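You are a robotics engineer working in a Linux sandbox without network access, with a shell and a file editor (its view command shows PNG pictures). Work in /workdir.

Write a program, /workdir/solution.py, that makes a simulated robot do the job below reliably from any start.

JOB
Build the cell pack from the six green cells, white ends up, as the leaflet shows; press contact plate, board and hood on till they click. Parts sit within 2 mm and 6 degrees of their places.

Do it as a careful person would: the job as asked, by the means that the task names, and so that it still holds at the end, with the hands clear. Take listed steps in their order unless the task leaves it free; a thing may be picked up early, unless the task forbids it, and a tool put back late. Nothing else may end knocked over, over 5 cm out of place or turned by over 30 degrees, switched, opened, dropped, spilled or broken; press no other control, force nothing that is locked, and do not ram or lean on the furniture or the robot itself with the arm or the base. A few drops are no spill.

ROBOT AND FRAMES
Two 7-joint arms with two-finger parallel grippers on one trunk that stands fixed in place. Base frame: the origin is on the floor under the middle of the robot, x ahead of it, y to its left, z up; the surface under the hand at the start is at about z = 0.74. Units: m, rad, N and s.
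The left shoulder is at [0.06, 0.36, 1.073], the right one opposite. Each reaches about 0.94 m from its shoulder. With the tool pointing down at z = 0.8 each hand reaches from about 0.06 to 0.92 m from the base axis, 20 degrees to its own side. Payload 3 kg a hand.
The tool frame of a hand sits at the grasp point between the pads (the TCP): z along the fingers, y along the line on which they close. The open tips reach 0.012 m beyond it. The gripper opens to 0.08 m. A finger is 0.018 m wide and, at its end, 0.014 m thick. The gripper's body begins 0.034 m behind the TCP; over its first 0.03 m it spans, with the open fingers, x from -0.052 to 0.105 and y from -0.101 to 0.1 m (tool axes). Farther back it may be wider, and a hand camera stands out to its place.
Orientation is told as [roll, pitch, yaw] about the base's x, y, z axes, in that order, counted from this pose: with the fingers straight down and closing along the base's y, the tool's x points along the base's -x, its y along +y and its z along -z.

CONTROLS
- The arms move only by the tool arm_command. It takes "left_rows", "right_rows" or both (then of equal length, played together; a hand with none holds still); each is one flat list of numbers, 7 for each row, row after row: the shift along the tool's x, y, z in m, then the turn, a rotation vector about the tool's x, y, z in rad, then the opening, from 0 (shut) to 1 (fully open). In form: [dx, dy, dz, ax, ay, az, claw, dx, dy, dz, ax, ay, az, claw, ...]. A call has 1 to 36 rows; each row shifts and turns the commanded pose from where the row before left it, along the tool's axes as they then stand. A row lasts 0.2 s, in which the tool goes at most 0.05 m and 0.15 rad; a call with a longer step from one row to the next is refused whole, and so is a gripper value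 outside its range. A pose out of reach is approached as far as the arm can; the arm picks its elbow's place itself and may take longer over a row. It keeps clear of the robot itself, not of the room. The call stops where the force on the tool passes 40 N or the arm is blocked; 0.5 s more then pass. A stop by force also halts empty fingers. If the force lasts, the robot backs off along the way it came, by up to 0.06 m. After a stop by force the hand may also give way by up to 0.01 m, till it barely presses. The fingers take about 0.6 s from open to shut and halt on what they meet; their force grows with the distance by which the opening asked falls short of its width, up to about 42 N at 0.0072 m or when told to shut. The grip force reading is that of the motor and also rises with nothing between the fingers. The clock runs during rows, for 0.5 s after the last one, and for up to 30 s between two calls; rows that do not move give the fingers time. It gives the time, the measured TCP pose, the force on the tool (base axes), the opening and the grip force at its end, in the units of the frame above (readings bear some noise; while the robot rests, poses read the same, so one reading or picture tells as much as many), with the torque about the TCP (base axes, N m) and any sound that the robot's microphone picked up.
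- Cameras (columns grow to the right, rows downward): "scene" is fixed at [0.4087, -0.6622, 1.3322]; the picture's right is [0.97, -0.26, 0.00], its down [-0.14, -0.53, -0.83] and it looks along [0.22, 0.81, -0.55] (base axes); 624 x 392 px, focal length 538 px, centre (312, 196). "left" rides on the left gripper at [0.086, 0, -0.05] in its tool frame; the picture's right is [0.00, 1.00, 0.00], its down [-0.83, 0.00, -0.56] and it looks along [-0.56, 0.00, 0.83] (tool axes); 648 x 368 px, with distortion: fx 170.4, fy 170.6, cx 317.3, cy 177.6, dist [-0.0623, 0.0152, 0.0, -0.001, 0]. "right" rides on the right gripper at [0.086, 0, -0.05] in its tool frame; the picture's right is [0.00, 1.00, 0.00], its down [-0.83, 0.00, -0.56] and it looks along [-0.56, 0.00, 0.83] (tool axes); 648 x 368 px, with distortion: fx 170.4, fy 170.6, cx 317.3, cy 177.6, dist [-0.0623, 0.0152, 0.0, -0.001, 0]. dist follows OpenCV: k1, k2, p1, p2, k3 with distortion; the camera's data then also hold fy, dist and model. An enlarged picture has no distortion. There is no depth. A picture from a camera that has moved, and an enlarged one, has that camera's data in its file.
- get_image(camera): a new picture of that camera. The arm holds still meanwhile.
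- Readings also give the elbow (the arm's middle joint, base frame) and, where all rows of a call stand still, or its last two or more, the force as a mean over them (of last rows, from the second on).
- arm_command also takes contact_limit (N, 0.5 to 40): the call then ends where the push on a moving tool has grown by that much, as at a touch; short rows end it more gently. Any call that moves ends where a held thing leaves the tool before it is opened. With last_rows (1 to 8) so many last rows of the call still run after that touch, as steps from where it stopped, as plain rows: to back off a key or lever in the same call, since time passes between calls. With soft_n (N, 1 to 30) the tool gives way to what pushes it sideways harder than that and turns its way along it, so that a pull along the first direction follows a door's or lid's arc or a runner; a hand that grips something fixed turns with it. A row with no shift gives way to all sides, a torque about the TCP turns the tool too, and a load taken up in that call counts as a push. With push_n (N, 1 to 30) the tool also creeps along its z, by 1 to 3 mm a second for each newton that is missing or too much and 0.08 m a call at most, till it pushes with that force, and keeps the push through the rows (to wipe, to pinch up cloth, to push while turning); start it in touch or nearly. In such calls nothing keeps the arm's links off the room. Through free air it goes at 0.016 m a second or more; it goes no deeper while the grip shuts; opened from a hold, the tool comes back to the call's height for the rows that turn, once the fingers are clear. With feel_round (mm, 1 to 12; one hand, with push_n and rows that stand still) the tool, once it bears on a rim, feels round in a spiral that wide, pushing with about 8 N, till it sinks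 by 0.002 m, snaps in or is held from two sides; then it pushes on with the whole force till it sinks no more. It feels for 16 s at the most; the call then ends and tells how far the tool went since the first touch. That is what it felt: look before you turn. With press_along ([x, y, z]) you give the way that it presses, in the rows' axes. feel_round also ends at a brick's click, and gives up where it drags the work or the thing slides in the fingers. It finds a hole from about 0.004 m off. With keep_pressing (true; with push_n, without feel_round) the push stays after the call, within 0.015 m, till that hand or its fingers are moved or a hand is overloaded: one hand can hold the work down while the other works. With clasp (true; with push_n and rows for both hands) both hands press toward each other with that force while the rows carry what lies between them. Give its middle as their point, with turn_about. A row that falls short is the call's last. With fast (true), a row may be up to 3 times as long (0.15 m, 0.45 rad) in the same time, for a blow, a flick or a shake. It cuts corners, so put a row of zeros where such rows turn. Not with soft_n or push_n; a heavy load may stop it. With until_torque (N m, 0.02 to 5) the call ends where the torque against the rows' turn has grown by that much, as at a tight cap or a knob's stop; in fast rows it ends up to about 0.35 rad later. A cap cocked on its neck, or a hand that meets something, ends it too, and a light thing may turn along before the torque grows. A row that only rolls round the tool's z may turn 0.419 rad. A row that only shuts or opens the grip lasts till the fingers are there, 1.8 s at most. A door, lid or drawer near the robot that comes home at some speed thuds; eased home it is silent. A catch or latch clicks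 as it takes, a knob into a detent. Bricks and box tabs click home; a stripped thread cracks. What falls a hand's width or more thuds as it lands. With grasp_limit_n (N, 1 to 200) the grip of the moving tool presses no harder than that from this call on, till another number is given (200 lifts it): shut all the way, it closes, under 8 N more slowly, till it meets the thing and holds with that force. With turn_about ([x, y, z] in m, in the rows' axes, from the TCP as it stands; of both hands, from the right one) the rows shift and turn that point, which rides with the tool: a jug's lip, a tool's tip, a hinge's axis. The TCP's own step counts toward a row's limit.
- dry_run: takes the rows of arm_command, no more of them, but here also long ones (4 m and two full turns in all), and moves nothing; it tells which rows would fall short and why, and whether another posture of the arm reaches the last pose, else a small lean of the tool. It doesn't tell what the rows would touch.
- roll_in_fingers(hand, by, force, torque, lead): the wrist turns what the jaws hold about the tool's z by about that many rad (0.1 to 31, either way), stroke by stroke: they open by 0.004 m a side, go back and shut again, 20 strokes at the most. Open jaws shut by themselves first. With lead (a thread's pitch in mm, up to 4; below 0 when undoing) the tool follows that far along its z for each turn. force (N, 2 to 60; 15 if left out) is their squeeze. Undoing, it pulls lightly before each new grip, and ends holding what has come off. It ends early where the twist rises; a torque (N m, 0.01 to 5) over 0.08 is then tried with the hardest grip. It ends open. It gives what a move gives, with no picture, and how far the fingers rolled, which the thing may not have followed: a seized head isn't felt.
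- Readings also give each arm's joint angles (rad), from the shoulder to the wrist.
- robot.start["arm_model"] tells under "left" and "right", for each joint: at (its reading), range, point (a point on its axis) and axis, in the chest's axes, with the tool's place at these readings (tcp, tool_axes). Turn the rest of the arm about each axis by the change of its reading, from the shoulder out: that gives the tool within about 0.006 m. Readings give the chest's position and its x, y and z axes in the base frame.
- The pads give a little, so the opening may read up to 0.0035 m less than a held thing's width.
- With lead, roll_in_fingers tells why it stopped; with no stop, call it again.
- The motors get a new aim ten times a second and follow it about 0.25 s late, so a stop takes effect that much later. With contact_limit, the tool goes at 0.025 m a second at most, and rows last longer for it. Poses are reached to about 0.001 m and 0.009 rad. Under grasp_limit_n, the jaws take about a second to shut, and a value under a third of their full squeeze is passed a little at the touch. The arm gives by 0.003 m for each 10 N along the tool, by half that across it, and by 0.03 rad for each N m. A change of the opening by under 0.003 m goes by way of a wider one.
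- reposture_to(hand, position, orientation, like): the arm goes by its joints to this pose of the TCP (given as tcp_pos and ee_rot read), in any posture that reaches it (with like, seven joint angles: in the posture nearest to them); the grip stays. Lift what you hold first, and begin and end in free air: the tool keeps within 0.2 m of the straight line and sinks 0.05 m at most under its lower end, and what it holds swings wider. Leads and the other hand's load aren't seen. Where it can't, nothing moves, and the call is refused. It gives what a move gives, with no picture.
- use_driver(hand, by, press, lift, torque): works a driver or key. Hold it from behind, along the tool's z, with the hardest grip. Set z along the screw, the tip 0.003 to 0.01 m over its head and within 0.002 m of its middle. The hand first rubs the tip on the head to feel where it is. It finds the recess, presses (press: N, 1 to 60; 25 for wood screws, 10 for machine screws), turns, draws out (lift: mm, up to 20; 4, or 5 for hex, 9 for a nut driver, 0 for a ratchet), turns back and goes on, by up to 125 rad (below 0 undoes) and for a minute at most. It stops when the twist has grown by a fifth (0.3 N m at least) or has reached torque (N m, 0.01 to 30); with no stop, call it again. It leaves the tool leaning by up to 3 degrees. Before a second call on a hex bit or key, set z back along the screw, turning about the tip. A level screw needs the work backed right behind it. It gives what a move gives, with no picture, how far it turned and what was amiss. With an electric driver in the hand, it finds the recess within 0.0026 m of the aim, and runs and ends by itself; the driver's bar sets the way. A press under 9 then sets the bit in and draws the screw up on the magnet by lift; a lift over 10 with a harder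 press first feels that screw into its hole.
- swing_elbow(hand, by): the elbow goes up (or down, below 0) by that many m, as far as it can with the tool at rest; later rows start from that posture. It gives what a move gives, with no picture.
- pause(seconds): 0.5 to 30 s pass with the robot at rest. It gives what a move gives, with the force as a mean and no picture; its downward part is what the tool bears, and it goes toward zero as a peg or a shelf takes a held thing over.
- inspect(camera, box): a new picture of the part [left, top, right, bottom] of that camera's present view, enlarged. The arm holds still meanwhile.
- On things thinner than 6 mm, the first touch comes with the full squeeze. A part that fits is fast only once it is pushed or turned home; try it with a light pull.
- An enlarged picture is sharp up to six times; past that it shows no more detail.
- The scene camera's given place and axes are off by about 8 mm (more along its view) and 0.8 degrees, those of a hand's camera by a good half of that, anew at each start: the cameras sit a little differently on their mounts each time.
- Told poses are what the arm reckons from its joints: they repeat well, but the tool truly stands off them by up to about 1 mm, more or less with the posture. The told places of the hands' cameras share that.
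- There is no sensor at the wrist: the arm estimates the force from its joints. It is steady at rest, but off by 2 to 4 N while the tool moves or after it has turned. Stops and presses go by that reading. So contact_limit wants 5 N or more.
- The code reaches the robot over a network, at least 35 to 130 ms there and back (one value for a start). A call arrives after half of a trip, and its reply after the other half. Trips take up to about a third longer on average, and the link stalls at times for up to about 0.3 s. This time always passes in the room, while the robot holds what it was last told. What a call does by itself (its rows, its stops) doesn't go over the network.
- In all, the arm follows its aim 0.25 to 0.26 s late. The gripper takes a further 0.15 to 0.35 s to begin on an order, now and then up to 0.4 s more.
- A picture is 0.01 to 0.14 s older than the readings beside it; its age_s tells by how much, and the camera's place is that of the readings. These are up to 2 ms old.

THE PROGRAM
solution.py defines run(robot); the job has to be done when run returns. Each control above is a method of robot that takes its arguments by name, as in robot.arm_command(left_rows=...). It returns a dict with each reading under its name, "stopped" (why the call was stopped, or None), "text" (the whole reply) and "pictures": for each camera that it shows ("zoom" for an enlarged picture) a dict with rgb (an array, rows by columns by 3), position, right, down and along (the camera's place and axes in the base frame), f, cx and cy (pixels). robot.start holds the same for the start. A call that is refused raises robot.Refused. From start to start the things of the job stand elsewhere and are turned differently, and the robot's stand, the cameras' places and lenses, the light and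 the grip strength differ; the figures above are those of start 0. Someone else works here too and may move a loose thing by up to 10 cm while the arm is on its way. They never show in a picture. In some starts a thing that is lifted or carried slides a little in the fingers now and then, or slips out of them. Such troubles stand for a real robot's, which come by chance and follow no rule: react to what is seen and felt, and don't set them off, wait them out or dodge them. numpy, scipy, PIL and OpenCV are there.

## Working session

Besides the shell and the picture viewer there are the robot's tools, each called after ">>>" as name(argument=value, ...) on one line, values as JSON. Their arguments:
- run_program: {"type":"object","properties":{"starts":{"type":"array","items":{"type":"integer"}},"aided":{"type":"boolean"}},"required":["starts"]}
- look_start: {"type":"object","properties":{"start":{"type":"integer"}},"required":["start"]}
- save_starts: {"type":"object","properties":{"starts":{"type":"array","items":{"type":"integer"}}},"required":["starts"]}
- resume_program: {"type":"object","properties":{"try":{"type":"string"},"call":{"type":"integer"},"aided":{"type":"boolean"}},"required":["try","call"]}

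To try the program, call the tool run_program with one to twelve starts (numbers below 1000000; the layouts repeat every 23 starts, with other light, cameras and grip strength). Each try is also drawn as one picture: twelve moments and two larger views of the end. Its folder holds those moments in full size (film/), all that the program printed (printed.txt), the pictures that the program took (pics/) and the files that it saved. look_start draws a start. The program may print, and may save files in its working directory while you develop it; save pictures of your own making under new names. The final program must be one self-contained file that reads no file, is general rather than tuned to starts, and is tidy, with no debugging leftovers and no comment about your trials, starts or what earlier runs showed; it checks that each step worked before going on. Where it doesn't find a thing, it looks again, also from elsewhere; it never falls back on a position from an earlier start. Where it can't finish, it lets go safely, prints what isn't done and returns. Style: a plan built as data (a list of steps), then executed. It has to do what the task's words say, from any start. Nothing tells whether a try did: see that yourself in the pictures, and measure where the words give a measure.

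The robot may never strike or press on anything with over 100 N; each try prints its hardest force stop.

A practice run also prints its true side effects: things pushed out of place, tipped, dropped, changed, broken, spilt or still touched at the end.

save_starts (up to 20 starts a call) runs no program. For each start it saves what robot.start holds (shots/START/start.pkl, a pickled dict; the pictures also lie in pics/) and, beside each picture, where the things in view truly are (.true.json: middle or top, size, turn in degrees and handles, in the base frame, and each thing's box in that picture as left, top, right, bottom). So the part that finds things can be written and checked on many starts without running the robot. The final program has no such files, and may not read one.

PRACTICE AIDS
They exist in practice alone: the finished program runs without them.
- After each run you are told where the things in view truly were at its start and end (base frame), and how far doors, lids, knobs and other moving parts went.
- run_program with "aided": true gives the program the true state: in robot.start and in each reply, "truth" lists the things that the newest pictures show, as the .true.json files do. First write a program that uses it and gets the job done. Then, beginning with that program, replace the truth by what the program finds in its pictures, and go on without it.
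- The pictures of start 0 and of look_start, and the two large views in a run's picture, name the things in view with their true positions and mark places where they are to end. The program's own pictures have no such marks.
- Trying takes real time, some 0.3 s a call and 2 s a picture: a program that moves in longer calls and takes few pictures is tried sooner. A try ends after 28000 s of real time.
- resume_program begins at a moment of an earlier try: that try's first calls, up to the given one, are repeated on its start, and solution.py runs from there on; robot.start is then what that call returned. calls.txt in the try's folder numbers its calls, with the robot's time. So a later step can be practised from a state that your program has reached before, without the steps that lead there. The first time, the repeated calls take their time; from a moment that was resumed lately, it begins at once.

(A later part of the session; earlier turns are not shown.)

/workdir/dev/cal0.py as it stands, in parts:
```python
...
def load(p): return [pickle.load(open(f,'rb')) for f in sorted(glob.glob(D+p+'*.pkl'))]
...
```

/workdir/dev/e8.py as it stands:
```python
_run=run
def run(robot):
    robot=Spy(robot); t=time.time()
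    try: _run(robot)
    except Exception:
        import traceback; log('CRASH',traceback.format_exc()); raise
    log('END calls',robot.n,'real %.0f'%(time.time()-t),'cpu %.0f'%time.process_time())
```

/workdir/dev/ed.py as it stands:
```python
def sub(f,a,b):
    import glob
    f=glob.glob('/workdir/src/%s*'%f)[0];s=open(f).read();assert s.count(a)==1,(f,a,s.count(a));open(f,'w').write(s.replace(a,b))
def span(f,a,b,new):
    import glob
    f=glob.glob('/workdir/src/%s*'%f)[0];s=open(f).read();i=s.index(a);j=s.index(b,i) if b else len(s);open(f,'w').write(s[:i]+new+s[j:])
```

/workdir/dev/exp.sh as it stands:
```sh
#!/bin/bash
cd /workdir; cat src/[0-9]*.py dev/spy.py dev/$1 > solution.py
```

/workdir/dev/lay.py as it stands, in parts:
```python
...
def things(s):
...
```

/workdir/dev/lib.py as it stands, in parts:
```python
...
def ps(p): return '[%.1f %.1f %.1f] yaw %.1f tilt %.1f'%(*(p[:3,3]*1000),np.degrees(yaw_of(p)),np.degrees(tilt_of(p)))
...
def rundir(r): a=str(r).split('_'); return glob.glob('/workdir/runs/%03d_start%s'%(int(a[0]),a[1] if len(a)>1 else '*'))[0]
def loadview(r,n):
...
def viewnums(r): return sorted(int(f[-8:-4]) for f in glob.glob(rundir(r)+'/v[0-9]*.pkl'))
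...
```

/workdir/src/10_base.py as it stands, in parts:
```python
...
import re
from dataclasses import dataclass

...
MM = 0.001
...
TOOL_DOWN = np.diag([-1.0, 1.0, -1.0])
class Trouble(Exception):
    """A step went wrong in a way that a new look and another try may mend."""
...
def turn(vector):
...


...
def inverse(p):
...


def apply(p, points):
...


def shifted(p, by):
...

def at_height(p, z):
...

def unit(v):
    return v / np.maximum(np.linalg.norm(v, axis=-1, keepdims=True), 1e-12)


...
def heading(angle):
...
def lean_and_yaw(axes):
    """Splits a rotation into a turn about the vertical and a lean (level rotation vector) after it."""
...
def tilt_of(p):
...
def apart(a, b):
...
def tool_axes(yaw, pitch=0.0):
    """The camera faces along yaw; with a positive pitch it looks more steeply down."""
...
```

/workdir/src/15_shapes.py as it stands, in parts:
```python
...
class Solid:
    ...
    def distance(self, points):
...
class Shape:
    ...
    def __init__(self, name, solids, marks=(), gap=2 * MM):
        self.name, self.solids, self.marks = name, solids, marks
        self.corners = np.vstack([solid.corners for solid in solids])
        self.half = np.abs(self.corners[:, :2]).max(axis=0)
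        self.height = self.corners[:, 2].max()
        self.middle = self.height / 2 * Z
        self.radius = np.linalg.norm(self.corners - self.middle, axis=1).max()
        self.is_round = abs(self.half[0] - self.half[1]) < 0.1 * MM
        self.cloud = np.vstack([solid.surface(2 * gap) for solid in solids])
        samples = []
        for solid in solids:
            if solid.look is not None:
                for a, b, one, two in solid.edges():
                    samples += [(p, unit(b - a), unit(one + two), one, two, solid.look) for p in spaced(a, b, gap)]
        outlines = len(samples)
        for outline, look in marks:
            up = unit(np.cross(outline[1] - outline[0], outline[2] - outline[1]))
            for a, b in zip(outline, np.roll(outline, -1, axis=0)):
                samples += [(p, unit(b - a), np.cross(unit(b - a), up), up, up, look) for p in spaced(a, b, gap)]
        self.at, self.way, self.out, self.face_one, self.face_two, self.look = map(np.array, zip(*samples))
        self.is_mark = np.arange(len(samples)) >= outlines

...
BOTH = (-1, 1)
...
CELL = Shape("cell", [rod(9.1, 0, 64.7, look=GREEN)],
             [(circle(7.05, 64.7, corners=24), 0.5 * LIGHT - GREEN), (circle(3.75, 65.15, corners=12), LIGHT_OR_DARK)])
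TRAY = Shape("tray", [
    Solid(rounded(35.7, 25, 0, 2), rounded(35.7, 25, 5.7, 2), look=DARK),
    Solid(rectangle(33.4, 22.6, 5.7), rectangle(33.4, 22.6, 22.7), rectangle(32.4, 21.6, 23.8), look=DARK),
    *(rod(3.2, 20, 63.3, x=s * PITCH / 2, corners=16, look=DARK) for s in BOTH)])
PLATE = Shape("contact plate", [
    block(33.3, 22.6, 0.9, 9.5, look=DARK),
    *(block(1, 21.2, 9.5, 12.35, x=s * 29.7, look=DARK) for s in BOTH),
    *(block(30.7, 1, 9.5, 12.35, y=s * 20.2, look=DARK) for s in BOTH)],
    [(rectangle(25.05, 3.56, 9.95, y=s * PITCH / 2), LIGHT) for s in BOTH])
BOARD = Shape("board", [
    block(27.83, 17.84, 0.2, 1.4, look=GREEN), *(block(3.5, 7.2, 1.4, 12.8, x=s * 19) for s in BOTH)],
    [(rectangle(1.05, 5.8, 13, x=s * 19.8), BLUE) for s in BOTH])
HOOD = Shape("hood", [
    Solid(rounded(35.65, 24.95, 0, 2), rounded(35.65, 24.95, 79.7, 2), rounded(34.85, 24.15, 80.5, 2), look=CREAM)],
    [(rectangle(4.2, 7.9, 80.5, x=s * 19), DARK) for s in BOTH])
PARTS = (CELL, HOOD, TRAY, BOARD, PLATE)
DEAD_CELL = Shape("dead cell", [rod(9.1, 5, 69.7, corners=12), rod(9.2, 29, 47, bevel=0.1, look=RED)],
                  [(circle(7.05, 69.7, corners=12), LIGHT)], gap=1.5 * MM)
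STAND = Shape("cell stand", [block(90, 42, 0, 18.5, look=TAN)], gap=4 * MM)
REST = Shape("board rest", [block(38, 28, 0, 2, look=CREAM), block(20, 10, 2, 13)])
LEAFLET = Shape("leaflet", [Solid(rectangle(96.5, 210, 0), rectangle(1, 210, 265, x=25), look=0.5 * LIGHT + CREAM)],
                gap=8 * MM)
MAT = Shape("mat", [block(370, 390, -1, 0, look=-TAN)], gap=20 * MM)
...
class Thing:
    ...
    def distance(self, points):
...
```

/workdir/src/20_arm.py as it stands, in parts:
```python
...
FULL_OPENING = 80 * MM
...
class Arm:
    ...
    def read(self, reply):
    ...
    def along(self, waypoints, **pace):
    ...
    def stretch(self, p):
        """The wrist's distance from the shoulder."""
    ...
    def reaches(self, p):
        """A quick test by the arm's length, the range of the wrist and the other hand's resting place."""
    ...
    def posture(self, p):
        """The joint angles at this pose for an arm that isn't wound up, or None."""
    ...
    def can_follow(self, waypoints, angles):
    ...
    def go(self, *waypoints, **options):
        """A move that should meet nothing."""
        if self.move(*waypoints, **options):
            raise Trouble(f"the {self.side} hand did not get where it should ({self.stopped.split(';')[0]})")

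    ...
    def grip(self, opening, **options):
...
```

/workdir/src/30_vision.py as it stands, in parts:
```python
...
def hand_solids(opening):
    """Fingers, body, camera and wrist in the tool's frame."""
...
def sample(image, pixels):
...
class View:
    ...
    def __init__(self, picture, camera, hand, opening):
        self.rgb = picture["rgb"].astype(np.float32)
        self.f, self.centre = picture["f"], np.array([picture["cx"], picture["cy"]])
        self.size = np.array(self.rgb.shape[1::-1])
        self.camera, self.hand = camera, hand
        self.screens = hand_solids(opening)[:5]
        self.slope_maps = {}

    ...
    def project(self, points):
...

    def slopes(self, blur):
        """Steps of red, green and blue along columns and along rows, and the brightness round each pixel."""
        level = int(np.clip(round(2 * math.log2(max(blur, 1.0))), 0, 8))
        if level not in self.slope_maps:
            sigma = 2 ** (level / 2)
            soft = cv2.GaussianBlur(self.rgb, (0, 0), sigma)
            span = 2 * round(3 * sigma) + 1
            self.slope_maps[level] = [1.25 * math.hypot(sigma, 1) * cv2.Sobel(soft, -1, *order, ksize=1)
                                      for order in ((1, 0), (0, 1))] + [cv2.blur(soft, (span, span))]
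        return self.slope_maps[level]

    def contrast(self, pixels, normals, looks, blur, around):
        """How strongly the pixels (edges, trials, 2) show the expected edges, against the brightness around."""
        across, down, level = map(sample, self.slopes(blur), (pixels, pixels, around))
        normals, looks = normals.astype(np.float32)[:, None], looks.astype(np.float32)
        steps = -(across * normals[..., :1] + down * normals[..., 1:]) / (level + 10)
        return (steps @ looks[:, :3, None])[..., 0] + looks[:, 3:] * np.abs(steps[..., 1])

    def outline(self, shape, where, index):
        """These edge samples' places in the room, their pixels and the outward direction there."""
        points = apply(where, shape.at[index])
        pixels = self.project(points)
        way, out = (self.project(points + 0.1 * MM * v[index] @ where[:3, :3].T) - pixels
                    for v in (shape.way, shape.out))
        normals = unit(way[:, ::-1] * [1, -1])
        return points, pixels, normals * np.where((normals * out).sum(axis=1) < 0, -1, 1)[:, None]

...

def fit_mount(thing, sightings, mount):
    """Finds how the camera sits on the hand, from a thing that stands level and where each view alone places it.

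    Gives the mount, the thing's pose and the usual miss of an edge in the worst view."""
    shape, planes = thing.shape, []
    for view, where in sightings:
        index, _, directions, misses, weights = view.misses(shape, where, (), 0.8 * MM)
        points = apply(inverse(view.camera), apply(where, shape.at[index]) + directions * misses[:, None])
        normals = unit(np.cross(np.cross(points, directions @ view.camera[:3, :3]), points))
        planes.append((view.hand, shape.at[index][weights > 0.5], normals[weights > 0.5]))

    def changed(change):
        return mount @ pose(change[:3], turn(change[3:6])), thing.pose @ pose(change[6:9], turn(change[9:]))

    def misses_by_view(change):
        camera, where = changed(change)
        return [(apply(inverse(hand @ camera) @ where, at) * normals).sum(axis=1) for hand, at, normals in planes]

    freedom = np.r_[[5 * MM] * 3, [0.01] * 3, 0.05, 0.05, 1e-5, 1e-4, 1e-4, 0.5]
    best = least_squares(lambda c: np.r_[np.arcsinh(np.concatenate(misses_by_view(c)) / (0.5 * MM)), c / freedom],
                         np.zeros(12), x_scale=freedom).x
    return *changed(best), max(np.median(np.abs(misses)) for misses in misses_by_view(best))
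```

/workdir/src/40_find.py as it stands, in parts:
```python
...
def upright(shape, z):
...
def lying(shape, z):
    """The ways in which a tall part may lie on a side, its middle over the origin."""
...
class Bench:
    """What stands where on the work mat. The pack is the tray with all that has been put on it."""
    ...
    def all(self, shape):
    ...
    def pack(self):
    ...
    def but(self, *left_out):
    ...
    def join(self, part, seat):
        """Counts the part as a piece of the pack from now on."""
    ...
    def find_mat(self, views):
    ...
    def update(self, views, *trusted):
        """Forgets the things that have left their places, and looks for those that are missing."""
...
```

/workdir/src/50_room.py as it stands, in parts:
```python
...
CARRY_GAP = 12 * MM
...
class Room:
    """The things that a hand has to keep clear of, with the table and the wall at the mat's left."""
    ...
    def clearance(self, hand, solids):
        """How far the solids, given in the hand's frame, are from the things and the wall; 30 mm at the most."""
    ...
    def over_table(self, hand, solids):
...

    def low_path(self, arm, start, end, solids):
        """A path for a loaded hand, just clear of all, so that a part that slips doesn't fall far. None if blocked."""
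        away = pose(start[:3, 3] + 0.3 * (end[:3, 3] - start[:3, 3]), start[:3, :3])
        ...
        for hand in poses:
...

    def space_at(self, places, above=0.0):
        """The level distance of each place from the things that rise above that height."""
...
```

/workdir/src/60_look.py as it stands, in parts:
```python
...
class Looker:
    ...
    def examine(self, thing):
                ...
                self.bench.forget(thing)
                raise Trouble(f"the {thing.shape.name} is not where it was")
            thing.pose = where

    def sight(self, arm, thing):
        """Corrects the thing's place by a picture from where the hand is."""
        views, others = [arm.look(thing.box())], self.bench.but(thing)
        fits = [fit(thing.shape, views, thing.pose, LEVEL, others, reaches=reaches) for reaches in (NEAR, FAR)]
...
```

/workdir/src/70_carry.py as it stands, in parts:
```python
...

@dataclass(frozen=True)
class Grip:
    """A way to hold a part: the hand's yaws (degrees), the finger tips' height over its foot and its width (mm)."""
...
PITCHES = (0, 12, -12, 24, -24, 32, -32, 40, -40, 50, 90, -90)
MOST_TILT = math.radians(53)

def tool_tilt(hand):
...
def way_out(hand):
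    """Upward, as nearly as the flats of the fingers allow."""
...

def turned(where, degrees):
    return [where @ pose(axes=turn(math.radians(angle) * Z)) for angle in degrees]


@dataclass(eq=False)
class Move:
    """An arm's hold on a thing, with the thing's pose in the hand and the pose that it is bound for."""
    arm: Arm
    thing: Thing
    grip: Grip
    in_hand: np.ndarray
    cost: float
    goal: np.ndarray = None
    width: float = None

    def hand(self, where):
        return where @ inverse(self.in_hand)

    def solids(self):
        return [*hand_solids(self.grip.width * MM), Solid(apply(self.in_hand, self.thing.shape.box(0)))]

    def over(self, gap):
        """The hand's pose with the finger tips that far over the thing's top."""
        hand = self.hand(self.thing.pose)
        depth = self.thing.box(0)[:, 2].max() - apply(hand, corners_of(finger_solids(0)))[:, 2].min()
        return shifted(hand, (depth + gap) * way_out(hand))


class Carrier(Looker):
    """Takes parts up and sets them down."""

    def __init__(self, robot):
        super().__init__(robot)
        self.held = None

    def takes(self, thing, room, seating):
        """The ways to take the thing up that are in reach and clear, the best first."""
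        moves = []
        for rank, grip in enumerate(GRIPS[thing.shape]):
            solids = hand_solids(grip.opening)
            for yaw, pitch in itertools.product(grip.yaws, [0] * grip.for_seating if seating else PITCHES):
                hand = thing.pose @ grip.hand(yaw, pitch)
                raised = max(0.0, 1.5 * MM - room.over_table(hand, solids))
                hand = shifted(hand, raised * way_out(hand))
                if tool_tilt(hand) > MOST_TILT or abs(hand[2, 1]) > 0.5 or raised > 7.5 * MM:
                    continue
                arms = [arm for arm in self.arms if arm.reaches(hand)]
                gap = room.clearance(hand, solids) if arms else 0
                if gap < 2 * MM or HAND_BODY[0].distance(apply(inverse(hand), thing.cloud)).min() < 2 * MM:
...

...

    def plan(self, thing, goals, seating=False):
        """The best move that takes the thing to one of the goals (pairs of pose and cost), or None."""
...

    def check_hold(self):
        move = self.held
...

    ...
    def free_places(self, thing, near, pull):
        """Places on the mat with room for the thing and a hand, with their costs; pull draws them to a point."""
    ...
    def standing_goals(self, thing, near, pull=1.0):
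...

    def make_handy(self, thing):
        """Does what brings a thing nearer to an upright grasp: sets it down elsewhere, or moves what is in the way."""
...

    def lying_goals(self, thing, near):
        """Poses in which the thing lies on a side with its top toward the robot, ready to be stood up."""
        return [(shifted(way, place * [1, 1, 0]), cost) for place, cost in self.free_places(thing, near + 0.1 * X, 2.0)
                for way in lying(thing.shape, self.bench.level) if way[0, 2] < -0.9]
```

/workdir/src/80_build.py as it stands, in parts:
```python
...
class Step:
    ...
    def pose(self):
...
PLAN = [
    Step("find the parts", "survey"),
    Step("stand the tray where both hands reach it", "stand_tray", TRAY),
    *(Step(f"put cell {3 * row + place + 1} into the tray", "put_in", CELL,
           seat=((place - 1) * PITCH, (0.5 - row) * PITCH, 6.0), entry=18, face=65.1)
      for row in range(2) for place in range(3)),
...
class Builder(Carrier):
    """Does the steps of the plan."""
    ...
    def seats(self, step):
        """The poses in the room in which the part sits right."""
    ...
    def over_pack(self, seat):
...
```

```bash
cd /workdir && cat > /tmp/p3.py <<'EOF'
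exec(open('/workdir/dev/ed.py').read())
sub('15','''        self.is_round =''','''        self.upended = pose(self.height * Z, turn(math.pi * Y))
        self.is_round =''')
sub('30','def fit_mount(','''def groove(views, where):
    """How dark the groove under a cell's white end shows (0 to 1), if the cell lies like this."""
    depths = [0.0]
    for view in views:
        x, y, _ = apply(inverse(where), view.eye)
        around = [9.1 * heading(math.atan2(y, x) + angle) for angle in np.linspace(-0.6, 0.6, 9)]
        points = apply(where, (np.array(around)[:, None] + np.outer(np.arange(56.5, 63.3, 0.25), Z)) * MM)
        green = sample(view.rgb, view.project(points))[..., 1].mean(axis=0) + 3
        depths.append(np.max(1 - green[5:-5] / np.minimum(green[:-10], green[10:])))
    return max(depths)


def is_upended(thing, views):
    """Whether a cell's white end is the one that was taken for its foot."""
    if thing.shape is CELL: log('groove %.2f %.2f'%(groove(views,thing.pose),groove(views,thing.pose@CELL.upended)))
    return thing.shape is CELL and groove(views, thing.pose @ CELL.upended) > max(0.15, 2 * groove(views, thing.pose))


def fit_mount(''')
sub('60','''                raise Trouble(f"the {thing.shape.name} is not where it was")
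            thing.pose = where
''','''                raise Trouble(f"the {thing.shape.name} is not where it was")
            thing.pose = where
            if is_upended(thing, views):
                thing.pose = where @ thing.shape.upended
''')
sub('60','''            raise Trouble(f"the {thing.shape.name} is not where it was")
        thing.pose = where
''','''            raise Trouble(f"the {thing.shape.name} is not where it was")
        thing.pose = where
        if is_upended(thing, views):
            thing.pose = where @ thing.shape.upended
            raise Trouble("the cell lies the other way round")
''')
span('70','@dataclass(frozen=True)\nclass Grip','MOST_TILT','''@dataclass(eq=False)
class Grip:
    """A way to hold a part: the hand's yaws (degrees), the finger tips' height and the part's width (mm).

    The yaws and the height count in the part's own frame, or in the frame given for another side up."""
    yaws: tuple
    tips: float
    width: float
    for_seating: bool = False
    frame: np.ndarray = field(default_factory=pose)

    @property
    def opening(self):
        return min(FULL_OPENING, (self.width + 13) * MM)

    def hand(self, yaw, pitch):
        yaw, pitch = math.radians(yaw), math.radians(pitch)
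        height = self.tips + 12 * math.cos(pitch) + 9 * abs(math.sin(pitch))
        return self.frame @ pose(height * MM * Z, tool_axes(yaw, pitch))


ALL_ROUND, ACROSS, LENGTHWISE = tuple(range(0, 360, 15)), (0, 180), (90, 270)
GRIPS = {
    CELL: [Grip(ALL_ROUND, 53.7, 18.2, True), Grip(ALL_ROUND, 44, 18.2), Grip(ALL_ROUND, 31, 18.2),
           *(Grip(ALL_ROUND, tips, 18.2, frame=CELL.upended) for tips in (36, 50))],
    TRAY: [Grip(LENGTHWISE, 36, 27.8), Grip(LENGTHWISE, 48, 27.8)],
    PLATE: [Grip(ACROSS, 1.5, 45.2, True), Grip(LENGTHWISE, 1.5, 66.6, True)],
    BOARD: [Grip(LENGTHWISE, 3.5, 45, True)],
    HOOD: [Grip(ACROSS, 58, 49.9, True), Grip(LENGTHWISE, 58, 71.3, True),
           *(Grip(yaws, 46, width, frame=frame) for frame in (pose(), HOOD.upended)
             for yaws, width in ((ACROSS, 49.9), (LENGTHWISE, 71.3)))],
}
PITCHES = (0, *(sign * pitch for pitch in (12, 24, 32, 40, 50, 70, 90) for sign in BOTH))
''')
sub('10','import dataclass','import dataclass, field')
sub('70','''        moves = []
        for rank''','''        moves = []
        if thing.shape.is_round and math.sin(tilt_of(thing.pose)) > 0.1:
            axis = thing.pose[:3, 2]
            level = unit(np.cross(Z, axis))
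            thing.pose = pose(thing.pose[:3, 3], np.c_[np.cross(level, axis), level, axis])
        for rank''')
sub('70','''                raised = max(0.0, 1.5 * MM - room.over_table(hand, solids))
                hand = shifted(hand, raised * way_out(hand))
                if tool_tilt(hand) > MOST_TILT or abs(hand[2, 1]) > 0.5 or raised > 7.5 * MM:
                    continue
                arms = [arm for arm in self.arms if arm.reaches(hand)]
''','''                if tool_tilt(hand) > MOST_TILT or abs(hand[2, 1]) > 0.5:
                    continue
                raised = max(0.0, 1.5 * MM - room.over_table(hand, solids))
                hand = shifted(hand, raised * way_out(hand))
                arms = [arm for arm in self.arms if raised < 8.5 * MM and arm.reaches(hand)]
''')
span('70','    def plan(self','    def check_hold','''    def ends(self, move, goals, room, seating):
        """The goals at which the hand could let go of the thing, the best first."""
        arm, solids, ends = move.arm, hand_solids(move.grip.opening), []
        first_yaw = arm.lean_and_yaw(move.hand(move.thing.pose))[1]
        for goal, cost in goals:
            end = move.hand(goal)
            if tool_tilt(end) < MOST_TILT and room.over_table(end, solids) > 0 and arm.reaches(end):
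                yaw = arm.lean_and_yaw(end)[1]
                swing = 0.3 * abs(yaw) if seating else 0.1 * abs(yaw - first_yaw)
                cramped = 4 * max(0, arm.stretch(end) - 0.66, 0.36 - arm.stretch(end))
                ends.append((cost + swing + cramped, goal))
        ends.sort(key=lambda entry: entry[0])
        return (goal for _, goal in ends if room.clearance(move.hand(goal), solids) > 3 * MM)

    def plan(self, thing, goals, seating=False):
        """The best move that takes the thing to one of the goals (pairs of pose and cost), or None."""
        room = Room(self.bench, thing)
        for move in self.takes(thing, room, seating)[:100]:
            arm, start = move.arm, move.hand(thing.pose)
            for move.goal in itertools.islice(self.ends(move, goals, room, seating), 5):
                approach = [move.over(35 * MM), start]
                angles = arm.posture(approach[0])
                if not arm.can_follow(approach, angles) or not room.is_clear(arm, approach, move.grip.opening):
                    break
                path = self.path(move, start, move.hand(move.goal))
                if path and arm.can_follow([*approach, *path], angles):
                    log('plan',thing.shape.name,arm.side,move.grip.tips,move.grip.width,'from',ps(start@pose(axes=TOOL_DOWN)),'to',ps(move.hand(move.goal)@pose(axes=TOOL_DOWN)),'cost %.2f'%move.cost,'gap %.1f'%(room.clearance(start,hand_solids(move.grip.opening))*1000))
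                    return move
        return None

''')
span('70','    def lying_goals',None,'''    def lying_goals(self, thing, near):
        """Poses in which the thing lies on a side; with its top toward the robot it is stood up most easily."""
        ways = [way for side in lying(thing.shape, self.bench.level)[::3]
                for way in turned(side, ALL_ROUND if thing.shape.is_round else ACROSS)]
        return [(shifted(way, place * [1, 1, 0]), cost + 0.5 * way[0, 2])
                for place, cost in self.free_places(thing, near + 0.1 * X, 2.0)[:4] for way in ways]
''')
span('50','    def low_path(self','    def space_at','''    def is_clear(self, arm, waypoints, opening):
        return all(self.clearance(hand, hand_solids(opening)) > 2 * MM for hand in arm.along(waypoints, step=0.02))

    def least_height(self, hand, solids):
        """The lowest height at which a loaded hand is well clear of all there; inf if there is none."""
        lowest = hand[2, 3] - self.over_table(hand, solids) + CARRY_GAP
        best, best_gap = math.inf, 2 * MM
        for z in lowest + np.arange(0, 0.13, 0.01):
            gap = self.clearance(at_height(hand, z), solids)
            if gap > best_gap + 1 * MM:
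                best, best_gap = z, gap
            if gap >= CARRY_GAP:
                break
        return best

    def low_path(self, arm, start, end, solids):
        """A path for a loaded hand, low over the mat and round things rather than over them. None if it is blocked."""
        way, paths = (end[:3, 3] - start[:3, 3]) * [1, 1, 0], []
        for detour in (0, 0.04, -0.04, 0.08, -0.08):
            aside = detour * unit(np.cross(Z, way))
            poses = arm.along([start, shifted(start, 0.3 * way), end], step=0.02, swing=0.12)
            bulge = np.minimum(1, 3 - 3 * np.abs(np.linspace(-1, 1, len(poses))))
            poses = [shifted(hand, share * aside) for hand, share in zip(poses, bulge)]
            if detour and not all(map(arm.reaches, poses[1:-1])):
                continue
            heights = np.array([self.least_height(hand, solids) for hand in poses])
            paths.append((heights.sum() + 1.5 * abs(detour), poses, heights))
        cost, poses, heights = min(paths, key=lambda path: path[0])
        if math.isinf(cost):
            return None
        heights[0], heights[-1] = max(heights[0], start[2, 3]), max(heights[-1], end[2, 3])
        steps = np.abs(np.arange(len(poses))[:, None] - np.arange(len(poses)))
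        eased = (heights - 0.04 * np.maximum(steps - 1, 0)).max(axis=1)
        return [at_height(hand, z) for hand, z in zip(poses, eased)] + [end]

''')
EOF
python3 /tmp/p3.py; cat > dev/plansim.py <<'EOF'
# offline: can a fallen part be brought to an upright seating grasp?
exec(open('/workdir/dev/lib.py').read())
sys.path.insert(0,'/workdir/dev'); from lay import things
LOGS=[]
def log(*a): LOGS.append(' '.join(map(str,a)))
SH={'cell tray':TRAY,'green cell':CELL,'contact plate':PLATE,'usb board':BOARD,'case hood':HOOD}
class R:
    def __init__(s,n): s.start=pickle.load(open(f'/workdir/shots/{n}/start.pkl','rb'))
def setup(n):
    J=Builder(R(n)); b=J.bench; T=things(n)
    st=[np.array(t['centre']) for t in T if t['name']=='cell stand']
    st=st[0]*[1,1,0] if st else np.array([.76,.3,0])
    P=lambda x,y,yaw=0: pose(st+[x,y,.74],turn(np.radians(yaw)*Z))
    b.mat=Thing(MAT,P(-.08,-.175))
    b.things=[Thing(LEAFLET,P(.224,-.19)),Thing(STAND,P(0,0,90)),Thing(DEAD_CELL,P(-.024,.072)),Thing(DEAD_CELL,P(.024,-.024)),Thing(REST,P(.05,-.325,90))]
    for t in T:
        if t['name'] in SH: b.things.append(Thing(SH[t['name']],pose([*t['centre'][:2],.74],turn(np.radians(t['yaw'])*Z))))
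    J.arms[0].wall=Room(b).wall
    return J
def build(J,k):
    b=J.bench; tray=b.pack
    goals=[(g,c+0.6*abs(g[0,0])) for g,c in J.standing_goals(tray,0.48*X,3.0) if all(np.linalg.norm((g[:3,3]-a.shoulder)[:2])<0.72 for a in J.arms)]
    tray.pose=max(turned(min(goals,key=lambda e:e[1])[0],ACROSS),key=lambda w:w[0,1])
    for s in PLAN[2:2+k]: b.join(min(b.all(s.shape),key=lambda p:apart(p.pose,tray.pose)),s.pose)
    s=PLAN[2+k]; return s,min(b.all(s.shape),key=lambda p:apart(p.pose,tray.pose))
def solve(J,s,part):
    def shift(m): m.thing.pose=m.goal
    def slide(thing,arm,start,by): thing.pose=shifted(thing.pose,by); log('slide',by)
    J.shift=shift; J.slide=slide
    for i in range(5):
        if J.plan(part,[(J.over_pack(x),0) for x in J.seats(s)],True): return i
        try: J.make_handy(part)
        except Trouble: return -1
    return -2
if __name__=='__main__':
    rng=np.random.default_rng(int(sys.argv[3]) if len(sys.argv)>3 else 0); res=[]; mode=sys.argv[1]; t0=time.time()
    for it in range(int(sys.argv[2])):
        n=it%23; J=setup(n); k={'hood':8,'plate':6,'board':7}.get(mode,rng.integers(6)); s,part=build(J,k); pack=J.bench.pack; p0=part.pose[:3,3].copy()
        while True:
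            u=rng.random() if mode=='way' else 1
            c=(p0+u*(pack.pose[:3,3]-p0)+rng.normal(0,.035 if mode=='way' else .05,3))*[1,1,0]
            ways=lying(part.shape,.74) if part.shape in (CELL,HOOD) else upright(part.shape,.74)
            if mode=='up': ways=[pose(.74*Z)@CELL.upended]
            if mode=='stand': ways=[pose(.74*Z)]
            part.pose=shifted(ways[rng.integers(len(ways))],c)
            if all(o.distance(part.cloud)>0 for o in J.bench.but(part)): break
        at=part.pose; gap=min((o.distance(part.cloud),o.shape.name) for o in J.bench.but(part)); LOGS.clear()
        r=solve(J,s,part); res.append(r)
        if r<0: print(n,k,r,len(LOGS),ps(at),'gap %.0f %s'%(gap[0]*1000,gap[1]))
    print(mode,dict(zip(*[x.tolist() for x in np.unique(res,return_counts=True)])),'%.1f s each'%((time.time()-t0)/len(res)))
EOF
export OMP_NUM_THREADS=1; (python3 dev/plansim.py way 69 & python3 dev/plansim.py pack 46 > /tmp/o2; wait; cat /tmp/o2)
```

```text
2 3 -2 5 [612.9 -12.0 749.1] yaw 130.0 tilt 90.0 gap 70 pack
4 0 -2 5 [583.8 116.1 749.1] yaw -120.0 tilt 90.0 gap 4 cell
5 4 -1 0 [779.1 300.1 749.1] yaw -80.0 tilt 90.0 gap 19 cell stand
14 5 -1 0 [544.1 132.2 749.1] yaw 40.0 tilt 90.0 gap 1 board
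7 5 -1 0 [881.6 376.6 749.1] yaw -60.0 tilt 90.0 gap 26 cell stand
way {-2: 2, -1: 3, 1: 28, 2: 31, 3: 5} 1.6 s each
2 1 -2 5 [504.7 40.8 749.1] yaw 180.0 tilt 90.0 gap 3 pack
pack {-2: 1, 1: 24, 2: 16, 3: 5} 1.5 s each
```

```bash
cd /workdir && cat > /tmp/t.py <<'EOF'
__name__='x'
exec(open('/workdir/dev/plansim.py').read())
def P(x,y,z,yaw,tilt): return pose(np.array([x,y,z])*MM,turn(np.radians(yaw)*Z)@turn(np.radians(tilt)*Y))
for n,k,p in ((2,3,P(612.9,-12,749.1,130,90)),(4,0,P(583.8,116.1,749.1,-120,90))):
    J=setup(n); s,part=build(J,k); part.pose=p; LOGS.clear(); print(solve(J,s,part),ps(J.bench.pack.pose)); print('\n'.join(LOGS[:3])); print(ps(part.pose))
    room=Room(J.bench,part); goals=J.standing_goals(part,.5*(part.middle+.5*X))
    for m in J.takes(part,room,False):
        e=list(J.ends(m,goals,room,False))
        if e: 
            a=[m.over(.035),m.hand(part.pose)]
            print('  ',m.arm.side,ps(a[1]@pose(axes=TOOL_DOWN)),len(e),m.arm.posture(a[0]),room.is_clear(m.arm,a,m.grip.opening))
print(J.arms[0].joints.low,J.arms[0].joints.high)
EOF
python3 /tmp/t.py
```

```text
-2 [470.0 -5.0 740.0] yaw -90.0 tilt 0.0
plan cell left 36 18.2 from [600.2 3.1 753.5] yaw -50.0 tilt 0.0 to [622.7 -5.0 753.5] yaw -0.0 tilt 0.0 cost 0.52 gap 18.9
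plan cell left 31 18.2 from [602.3 -5.0 753.5] yaw -0.0 tilt 0.0 to [602.3 -25.0 753.5] yaw -0.0 tilt 0.0 cost 0.35 gap 10.5
plan cell left 31 18.2 from [602.3 -25.0 753.5] yaw -0.0 tilt 0.0 to [602.3 -25.0 753.5] yaw -0.0 tilt 0.0 cost 0.35 gap 10.5
[642.4 -25.0 749.1] yaw 180.0 tilt 90.0
-2 [430.0 -5.0 740.0] yaw -90.0 tilt 0.0
plan cell left 31 18.2 from [563.8 81.5 753.5] yaw -120.0 tilt 0.0 to [522.4 315.0 753.5] yaw 180.0 tilt 0.0 cost 0.47 gap 15.4
plan cell left 44 18.2 from [509.3 315.0 753.5] yaw -0.0 tilt 0.0 to [509.3 315.0 753.5] yaw -0.0 tilt 0.0 cost 0.15 gap 30.0
plan cell left 44 18.2 from [509.3 315.0 753.5] yaw -0.0 tilt 0.0 to [509.3 315.0 753.5] yaw -0.0 tilt 0.0 cost 0.15 gap 30.0
[562.4 315.0 749.1] yaw 180.0 tilt 90.0
   left [503.7 315.0 756.5] yaw 180.0 tilt 40.0 32 None True
   left [516.7 315.0 756.5] yaw 180.0 tilt 40.0 29 None True
   left [494.0 315.0 756.5] yaw 180.0 tilt 40.0 33 None True
   left [503.4 315.0 756.1] yaw 180.0 tilt 50.0 35 None True
   left [516.4 315.0 756.1] yaw 180.0 tilt 50.0 34 None True
   left [493.7 315.0 756.1] yaw 180.0 tilt 50.0 36 None True
[-2.8623 -1.7279 -2.8623  0.1047 -2.8623 -0.576  -3.6477] [2.8623 1.7279 2.8623 3.0369 2.8623 3.1241 2.0769]
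```

```bash
cd /workdir && cat > /tmp/p4.py <<'EOF'
exec(open('/workdir/dev/ed.py').read())
span('70','    def make_handy',None,'''    def plan_standing(self, thing):
        """A move that stands the thing on a free place toward the middle of the mat, or None."""
        return self.plan(thing, self.standing_goals(thing, 0.5 * (thing.middle + 0.5 * X)))

    def plan_lying(self, thing):
        """A move that lays the thing down in such a way that the next one can stand it up, or None."""
        if not self.takes(thing, Room(self.bench, thing), seating=False):
            return None
        for place, _ in self.free_places(thing, 0.5 * (thing.middle + 0.5 * X), 1.0)[:4]:
            for way in sorted(lying(thing.shape, 0)[::3], key=lambda way: -way[0, 2]):
                goals = turned(shifted(way, place), ALL_ROUND if thing.shape.is_round else ACROSS)
                now, thing.pose = thing.pose, goals[0]
                next_move, thing.pose = self.plan_standing(thing), now
                move = next_move and self.plan(thing, [(goal, 0) for goal in goals])
                if move:
                    return move
        return None

    def make_handy(self, thing):
        """Does what brings a thing nearer to an upright grasp: sets it down elsewhere, or moves what is in the way."""
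        move = self.plan_standing(thing)
        if move is None and tilt_of(thing.pose) > 1:
            move = self.plan_lying(thing)
        for other in sorted(self.bench.but(thing), key=lambda other: apart(other.pose, thing.pose)):
            if move is None and other.shape in PARTS and apart(other.pose, thing.pose) < 0.2:
                move = self.plan_standing(other)
        if move is None:
            raise Trouble(f"no hand can get at the {thing.shape.name}")
        self.shift(move)
''')
sub('20','''            raise Trouble(f"the {self.side} hand did not get where it should ({self.stopped.split(';')[0]})")''','''            raise Trouble(f"the {self.side} hand stopped: {self.stopped.split(';')[0].split(': ')[-1]}")''')
EOF
python3 /tmp/p4.py; export OMP_NUM_THREADS=1; (python3 dev/plansim.py way 69 & (python3 dev/plansim.py pack 23; python3 dev/plansim.py hood 23; python3 dev/plansim.py up 10) > /tmp/o2; wait; cat /tmp/o2); (python3 dev/plansim.py plate 23 & (python3 dev/plansim.py board 23;python3 dev/plansim.py stand 23) > /tmp/o2; wait; cat /tmp/o2)
```

```text
5 4 -1 0 [779.1 300.1 749.1] yaw -80.0 tilt 90.0 gap 19 cell stand
14 5 -1 0 [544.1 132.2 749.1] yaw 40.0 tilt 90.0 gap 1 board
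7 5 -1 0 [881.6 376.6 749.1] yaw -60.0 tilt 90.0 gap 26 cell stand
way {-1: 3, 1: 28, 2: 36, 3: 2} 2.8 s each
Still running in the background as job /tmp/bash_jobs.1000/bb627ccdc5ef (pid 3058).
```

```bash
cat /tmp/o2; ps aux | grep plansim | head -3
```

```text
pack {1: 12, 2: 10, 3: 1} 1.6 s each
1 8 -1 0 [410.8 168.5 775.6] yaw -110.0 tilt 90.0 gap 22 pack
2 8 -1 0 [561.0 124.7 775.6] yaw -80.0 tilt 90.0 gap 51 pack
3 8 -1 0 [557.8 14.3 775.6] yaw 140.0 tilt 90.0 gap 16 pack
10 8 -1 0 [499.9 1.3 775.6] yaw 160.0 tilt 90.0 gap 16 pack
11 8 -1 0 [321.2 -88.3 775.6] yaw 70.0 tilt 90.0 gap 33 pack
13 8 -1 0 [592.0 47.9 775.6] yaw -170.0 tilt 90.0 gap 18 pack
15 8 -1 0 [352.0 -44.5 775.6] yaw -40.0 tilt 90.0 gap 34 pack
16 8 -1 0 [429.2 -120.1 775.6] yaw 60.0 tilt 90.0 gap 2 pack
17 8 -1 0 [595.5 -22.6 775.6] yaw 20.0 tilt 90.0 gap 82 pack
18 8 -1 0 [377.6 -57.1 775.6] yaw -10.0 tilt 90.0 gap 5 pack
21 8 -1 0 [618.6 -7.1 775.6] yaw -140.0 tilt 90.0 gap 66 pack
hood {-1: 11, 1: 10, 2: 2} 3.0 s each
agent     3193  0.0  0.0   4320  2620 ?        S    01:52   0:00 grep plansim
```

```bash
kill -- -$(cat /tmp/bash_jobs.1000/bb627ccdc5ef/pid); cd /workdir && cat > /tmp/p5.py <<'EOF'
exec(open('/workdir/dev/ed.py').read())
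sub('70','''        for move in self.takes(thing, room, seating)[:100]:
''','''        downs = -np.array([goal[2, :3] for goal, _ in goals]).reshape(-1, 3)
        moves = [move for move in self.takes(thing, room, seating)
                 if np.any(downs @ move.in_hand[2, :3] > math.cos(MOST_TILT))]
        for move in moves[:40]:
''')
sub('70','''TRAY: [Grip(LENGTHWISE, 36, 27.8), Grip(LENGTHWISE, 48, 27.8)],''','''TRAY: [Grip(LENGTHWISE, 36, 27.8), Grip(LENGTHWISE, 48, 27.8), Grip(ACROSS, 8, 45.2)],''')
sub('70','''             for yaws, width in ((ACROSS, 49.9), (LENGTHWISE, 71.3)))],''','''             for yaws, width in ((ACROSS, 49.9), (LENGTHWISE, 71.3))),
           *(Grip(ACROSS, 46, 49.9, frame=inverse(side)) for side in turned(lying(HOOD, 0)[0], ACROSS))],''')
EOF
python3 /tmp/p5.py; export OMP_NUM_THREADS=1; (timeout 200 python3 dev/plansim.py hood 23 & (timeout 200 python3 dev/plansim.py up 6) > /tmp/o2; wait; cat /tmp/o2); (timeout 100 python3 dev/plansim.py plate 23 & (timeout 100 python3 dev/plansim.py board 23;timeout 100 python3 dev/plansim.py stand 23) > /tmp/o2; wait; cat /tmp/o2); dev/exp.sh e8.py
```

```text
Traceback (most recent call last):
Traceback (most recent call last):
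  File "/workdir/dev/plansim.py", line 2, in <module>
    exec(open('/workdir/dev/lib.py').read())
    ~~~~^^^^^^^^^^^^^^^^^^^^^^^^^^^^^^^^^^^^
  File "/workdir/dev/plansim.py", line 2, in <module>
    exec(open('/workdir/dev/lib.py').read())
    ~~~~^^^^^^^^^^^^^^^^^^^^^^^^^^^^^^^^^^^^
  File "<string>", line 2, in <module>
  File "<string>", line 2, in <module>
  File "/workdir/src/70_carry.py", line 36, in <module>
    *(Grip(ACROSS, 46, 49.9, frame=inverse(side)) for side in turned(lying(HOOD, 0)[0], ACROSS))],
                                                              ^^^^^^
  File "/workdir/src/70_carry.py", line 36, in <module>
    *(Grip(ACROSS, 46, 49.9, frame=inverse(side)) for side in turned(lying(HOOD, 0)[0], ACROSS))],
                                                              ^^^^^^
NameError: name 'turned' is not defined. Did you mean: 'turn'?
NameError: name 'turned' is not defined. Did you mean: 'turn'?
Traceback (most recent call last):
  File "/workdir/dev/plansim.py", line 2, in <module>
    exec(open('/workdir/dev/lib.py').read())
    ~~~~^^^^^^^^^^^^^^^^^^^^^^^^^^^^^^^^^^^^
  File "<string>", line 2, in <module>
  File "/workdir/src/70_carry.py", line 36, in <module>
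    *(Grip(ACROSS, 46, 49.9, frame=inverse(side)) for side in turned(lying(HOOD, 0)[0], ACROSS))],
                                                              ^^^^^^
NameError: name 'turned' is not defined. Did you mean: 'turn'?
Traceback (most recent call last):
  File "/workdir/dev/plansim.py", line 2, in <module>
    exec(open('/workdir/dev/lib.py').read())
    ~~~~^^^^^^^^^^^^^^^^^^^^^^^^^^^^^^^^^^^^
  File "<string>", line 2, in <module>
  File "/workdir/src/70_carry.py", line 36, in <module>
    *(Grip(ACROSS, 46, 49.9, frame=inverse(side)) for side in turned(lying(HOOD, 0)[0], ACROSS))],
                                                              ^^^^^^
NameError: name 'turned' is not defined. Did you mean: 'turn'?
Traceback (most recent call last):
  File "/workdir/dev/plansim.py", line 2, in <module>
    exec(open('/workdir/dev/lib.py').read())
    ~~~~^^^^^^^^^^^^^^^^^^^^^^^^^^^^^^^^^^^^
  File "<string>", line 2, in <module>
  File "/workdir/src/70_carry.py", line 36, in <module>
    *(Grip(ACROSS, 46, 49.9, frame=inverse(side)) for side in turned(lying(HOOD, 0)[0], ACROSS))],
                                                              ^^^^^^
NameError: name 'turned' is not defined. Did you mean: 'turn'?
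```

```bash
cd /workdir && cat > /tmp/p5.py <<'EOF'
exec(open('/workdir/dev/ed.py').read())
t='''def turned(where, degrees):
    return [where @ pose(axes=turn(math.radians(angle) * Z)) for angle in degrees]


'''
sub('70',t,''); sub('10','def unit(v):',t+'def unit(v):')
EOF
python3 /tmp/p5.py; export OMP_NUM_THREADS=1; python3 dev/lib.py && { (timeout 200 python3 dev/plansim.py hood 23 & (timeout 200 python3 dev/plansim.py up 6) > /tmp/o2; wait; cat /tmp/o2); (timeout 100 python3 dev/plansim.py plate 23 & (timeout 100 python3 dev/plansim.py board 23;timeout 100 python3 dev/plansim.py stand 23) > /tmp/o2; wait; cat /tmp/o2); dev/exp.sh e8.py; }
```

```text
hood {1: 12, 2: 11} 3.7 s each
plate {0: 18, 1: 5} 2.2 s each
1 7 -1 0 [343.7 44.1 740.0] yaw 0.0 tilt 0.0 gap 63 pack
4 7 -1 0 [414.3 67.9 740.0] yaw 60.0 tilt 0.0 gap 4 pack
5 7 -2 5 [495.8 22.9 740.0] yaw 15.0 tilt 0.0 gap 9 pack
8 7 -1 0 [508.7 86.1 740.0] yaw 75.0 tilt 0.0 gap 26 pack
10 7 -2 5 [372.3 29.5 740.0] yaw 120.0 tilt 0.0 gap 18 pack
15 7 -1 0 [483.8 -76.3 740.0] yaw 90.0 tilt 0.0 gap 8 pack
board {-2: 2, -1: 4, 0: 6, 1: 11} 2.4 s each
stand {0: 23} 0.6 s each
```

>>> run_program(starts=[1,5,8,11,12,13,14,21])

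```text
start 1: the simulator could not run this start; take another

start 5: the program did not end by itself; ended at 63 s after 45 calls; force stops 0; side effects: none; picture: runs/017_start5/film.png
truly, at the start (base frame, m): cell tray middle [0.692, 0.094, 0.772], turned -84.0 degrees; green cell middle [0.539, 0.323, 0.773], turned 35.0 degrees; green cell middle [0.848, 0.352, 0.773], turned -88.0 degrees; green cell middle [0.903, 0.288, 0.773], turned 162.0 degrees; green cell middle [0.585, 0.32, 0.773], turned 15.0 degrees; green cell middle [0.618, 0.108, 0.773], turned -127.0 degrees; green cell middle [0.495, 0.201, 0.773], turned -116.0 degrees; contact plate middle [0.589, -0.157, 0.746], turned -162.0 degrees; usb board middle [0.554, -0.011, 0.746], turned 43.0 degrees; case hood middle [0.677, -0.046, 0.78], turned -95.0 degrees; dead cell middle [0.686, 0.372, 0.778], turned -90.0 degrees; cell stand middle [0.71, 0.3, 0.749], turned -90.0 degrees; dead cell middle [0.734, 0.276, 0.778], turned -90.0 degrees; board rest middle [0.76, -0.025, 0.747], turned -90.0 degrees; leaflet middle [0.908, -0.008, 0.873], turned -92.0 degrees; battery cover middle [0.7, -0.386, 0.755], turned -90.0 degrees
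truly, at the end (base frame, m): cell tray middle [0.692, 0.094, 0.772], turned -84.0 degrees; green cell middle [0.539, 0.323, 0.773], turned 35.0 degrees; green cell middle [0.848, 0.352, 0.773], turned -88.0 degrees; green cell middle [0.903, 0.288, 0.773], turned 162.0 degrees; green cell middle [0.585, 0.32, 0.773], turned 15.0 degrees; green cell middle [0.618, 0.108, 0.773], turned -127.0 degrees; green cell middle [0.495, 0.201, 0.773], turned -116.0 degrees; contact plate middle [0.589, -0.157, 0.746], turned -162.0 degrees; usb board middle [0.554, -0.011, 0.746], turned 43.0 degrees; case hood middle [0.677, -0.046, 0.78], turned -95.0 degrees; dead cell middle [0.686, 0.372, 0.778], turned -90.0 degrees; battery cover middle [0.7, -0.386, 0.755], turned -90.0 degrees; dead cell middle [0.734, 0.276, 0.778], turned -90.0 degrees; cell stand middle [0.71, 0.3, 0.749], turned -90.0 degrees; circuit board middle [0.7, -0.47, 0.755], turned -90.0 degrees; wide parts rest middle [0.7, -0.47, 0.746], turned -90.0 degrees

start 8: the simulator could not run this start; take another

start 11: the simulator could not run this start; take another

start 12: the simulator could not run this start; take another

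start 13: the simulator could not run this start; take another

start 14: the simulator could not run this start; take another

start 21: the simulator could not run this start; take another
```

```bash
cd /workdir; ls runs | tail -9; tail -n3 runs/017_start5/printed.txt; tail -n4 runs/017_start5/log.txt | cut -c1-200; free -m; ps aux --sort=-rss | head -5 | cut -c1-200; dmesg 2>/dev/null | tail -3
```

```text
016_start7
017_start1
017_start11
017_start12
017_start13
017_start14
017_start21
017_start5
017_start8
found cell stand [710.4 300.0 740.0] yaw 90.1 tilt 0.0 0.97
found hood [677.2 -46.1 740.0] yaw 84.2 tilt 0.0 0.89
found tray [692.3 93.5 740.0] yaw 96.0 tilt 0.0 1.0
found board [553.8 -11.6 740.0] yaw 43.3 tilt 0.0 0.97
               total        used        free      shared  buff/cache   available
Mem:            3984         315        3742          13         102        3669
Swap:              0           0           0
USER       PID %CPU %MEM    VSZ   RSS TTY      STAT START   TIME COMMAND
root         1  0.4  0.3  70572 14096 ?        S<Ll 00:13   0:34 /process_api --firecracker-init --addr 0.0.0.0:2024 --max-ws-buffer-size 32768 --block-local-connections --log-vsock-port 5002 --contro
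agent     4876  0.0  0.1   7112  4172 ?        R    02:08   0:00 ps aux --sort=-rss
agent      445  0.0  0.0   6192  3408 ?        Ss   00:13   0:00 bash /dev/fd/3
```

```bash
cd /workdir && cat > /tmp/t.py <<'EOF'
exec(open('/workdir/dev/lib.py').read())
import resource
r=sys.argv[1]; L=open(rundir(r)+'/log.txt').read().split('\n')
ns=viewnums(r)[-8:]
views=[loadview(r,n) for n in ns]; t=time.process_time(); b=Bench(); b.find_mat(views); b.update(views)
print(ps(b.mat.pose),'cpu %.1f'%(time.process_time()-t),'MB',resource.getrusage(0).ru_maxrss//1024)
EOF
export OMP_NUM_THREADS=1; python3 /tmp/t.py 17_13 > /tmp/a; cat > /tmp/p6.py <<'EOF'
exec(open('/workdir/dev/ed.py').read())
span('30','    def slopes(self','    def outline','''    def slopes(self, blur):
        """Maps of the colour steps along columns and along rows, and of the brightness around, in 1/64 grey levels.

        The more they are blurred, the smaller they are kept."""
        level = int(np.clip(round(2 * math.log2(max(blur, 1.0))), 0, 8))
        if level not in self.slope_maps:
            sigma = 2 ** (level / 2)
            soft = cv2.GaussianBlur(self.rgb * np.float32(64), (0, 0), sigma)
            span, gain = 2 * round(3 * sigma) + 1, 1.25 * math.hypot(sigma, 1)
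            maps = [cv2.Sobel(soft, -1, *order, ksize=1, scale=gain) for order in ((1, 0), (0, 1))]
            size = (self.size * min(1, 1.42 / sigma)).astype(int)
            self.slope_maps[level] = [cv2.resize(m, size).astype(np.int16) for m in (*maps, cv2.blur(soft, (span, span)))]
        return self.slope_maps[level]

    def contrast(self, pixels, normals, looks, blur, around):
        """How strongly the pixels (edges, trials, 2) show the expected edges, against the brightness around."""
        maps = self.slopes(blur)
        pixels, around = ((p + 0.5) * (maps[0].shape[1::-1] / self.size) - 0.5 for p in (pixels, around))
        across, down, level = map(sample, maps, (pixels, pixels, around))
        normals, looks = normals.astype(np.float32)[:, None], looks.astype(np.float32)
        steps = -(across * normals[..., :1] + down * normals[..., 1:]) / (level + 640)
        return (steps @ looks[:, :3, None])[..., 0] + looks[:, 3:] * np.abs(steps[..., 1])

''')
sub('30','picture["rgb"].astype(np.float32)','np.asarray(picture["rgb"], np.uint8)')
EOF
python3 /tmp/p6.py;  python3 /tmp/t.py 17_13 > /tmp/b; paste /tmp/a /tmp/b | sed 's/found //g; s/tilt 0.0//g'
```

```text
leaflet [916.6 158.9 740.0] yaw -2.7  0.93	leaflet [916.6 158.9 740.0] yaw -2.7  0.93
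cell [642.2 57.2 740.0] yaw 0.0  0.82	cell [642.2 57.2 740.0] yaw 0.0  0.82
cell [698.9 192.9 740.0] yaw 0.0  0.75	cell [698.9 192.9 740.0] yaw 0.0  0.75
cell [740.4 173.1 740.0] yaw 0.0  0.69	cell [740.4 173.1 740.0] yaw 0.0  0.69
cell [509.4 226.8 740.0] yaw 0.0  0.68	cell [509.4 226.8 740.0] yaw 0.0  0.68
cell [694.8 195.0 740.0] yaw 0.0  0.62	cell [694.8 195.0 740.0] yaw 0.0  0.62
dead cell [736.4 325.6 740.0] yaw 0.0  0.63	dead cell [736.5 325.7 740.0] yaw 0.0  0.61
dead cell [684.2 421.9 740.0] yaw 0.0  0.6	dead cell [684.2 421.9 740.0] yaw 0.0  0.6
cell stand [708.6 350.3 740.0] yaw 89.8  0.73	cell stand [708.6 350.3 740.0] yaw 89.8  0.73
hood [754.5 -84.5 740.0] yaw 1.6  0.72	hood [754.6 -84.4 740.0] yaw 1.6  0.72
tray [675.7 -171.7 740.0] yaw 95.6  0.8	tray [675.7 -171.7 740.0] yaw 95.6  0.8
board [662.2 -17.5 740.0] yaw 147.0  0.75	board [662.2 -17.5 740.0] yaw 147.0  0.75
contact plate [610.0 153.5 740.0] yaw 123.5  0.87	contact plate [610.0 153.5 740.0] yaw 123.5  0.87
board rest [760.0 24.5 740.0] yaw 89.5  0.88	board rest [760.0 24.6 740.0] yaw 89.5  0.88
[646.1 178.2 740.0] yaw -0.3  cpu 17.3 MB 726	[646.1 178.2 740.0] yaw -0.3  cpu 19.7 MB 222
```

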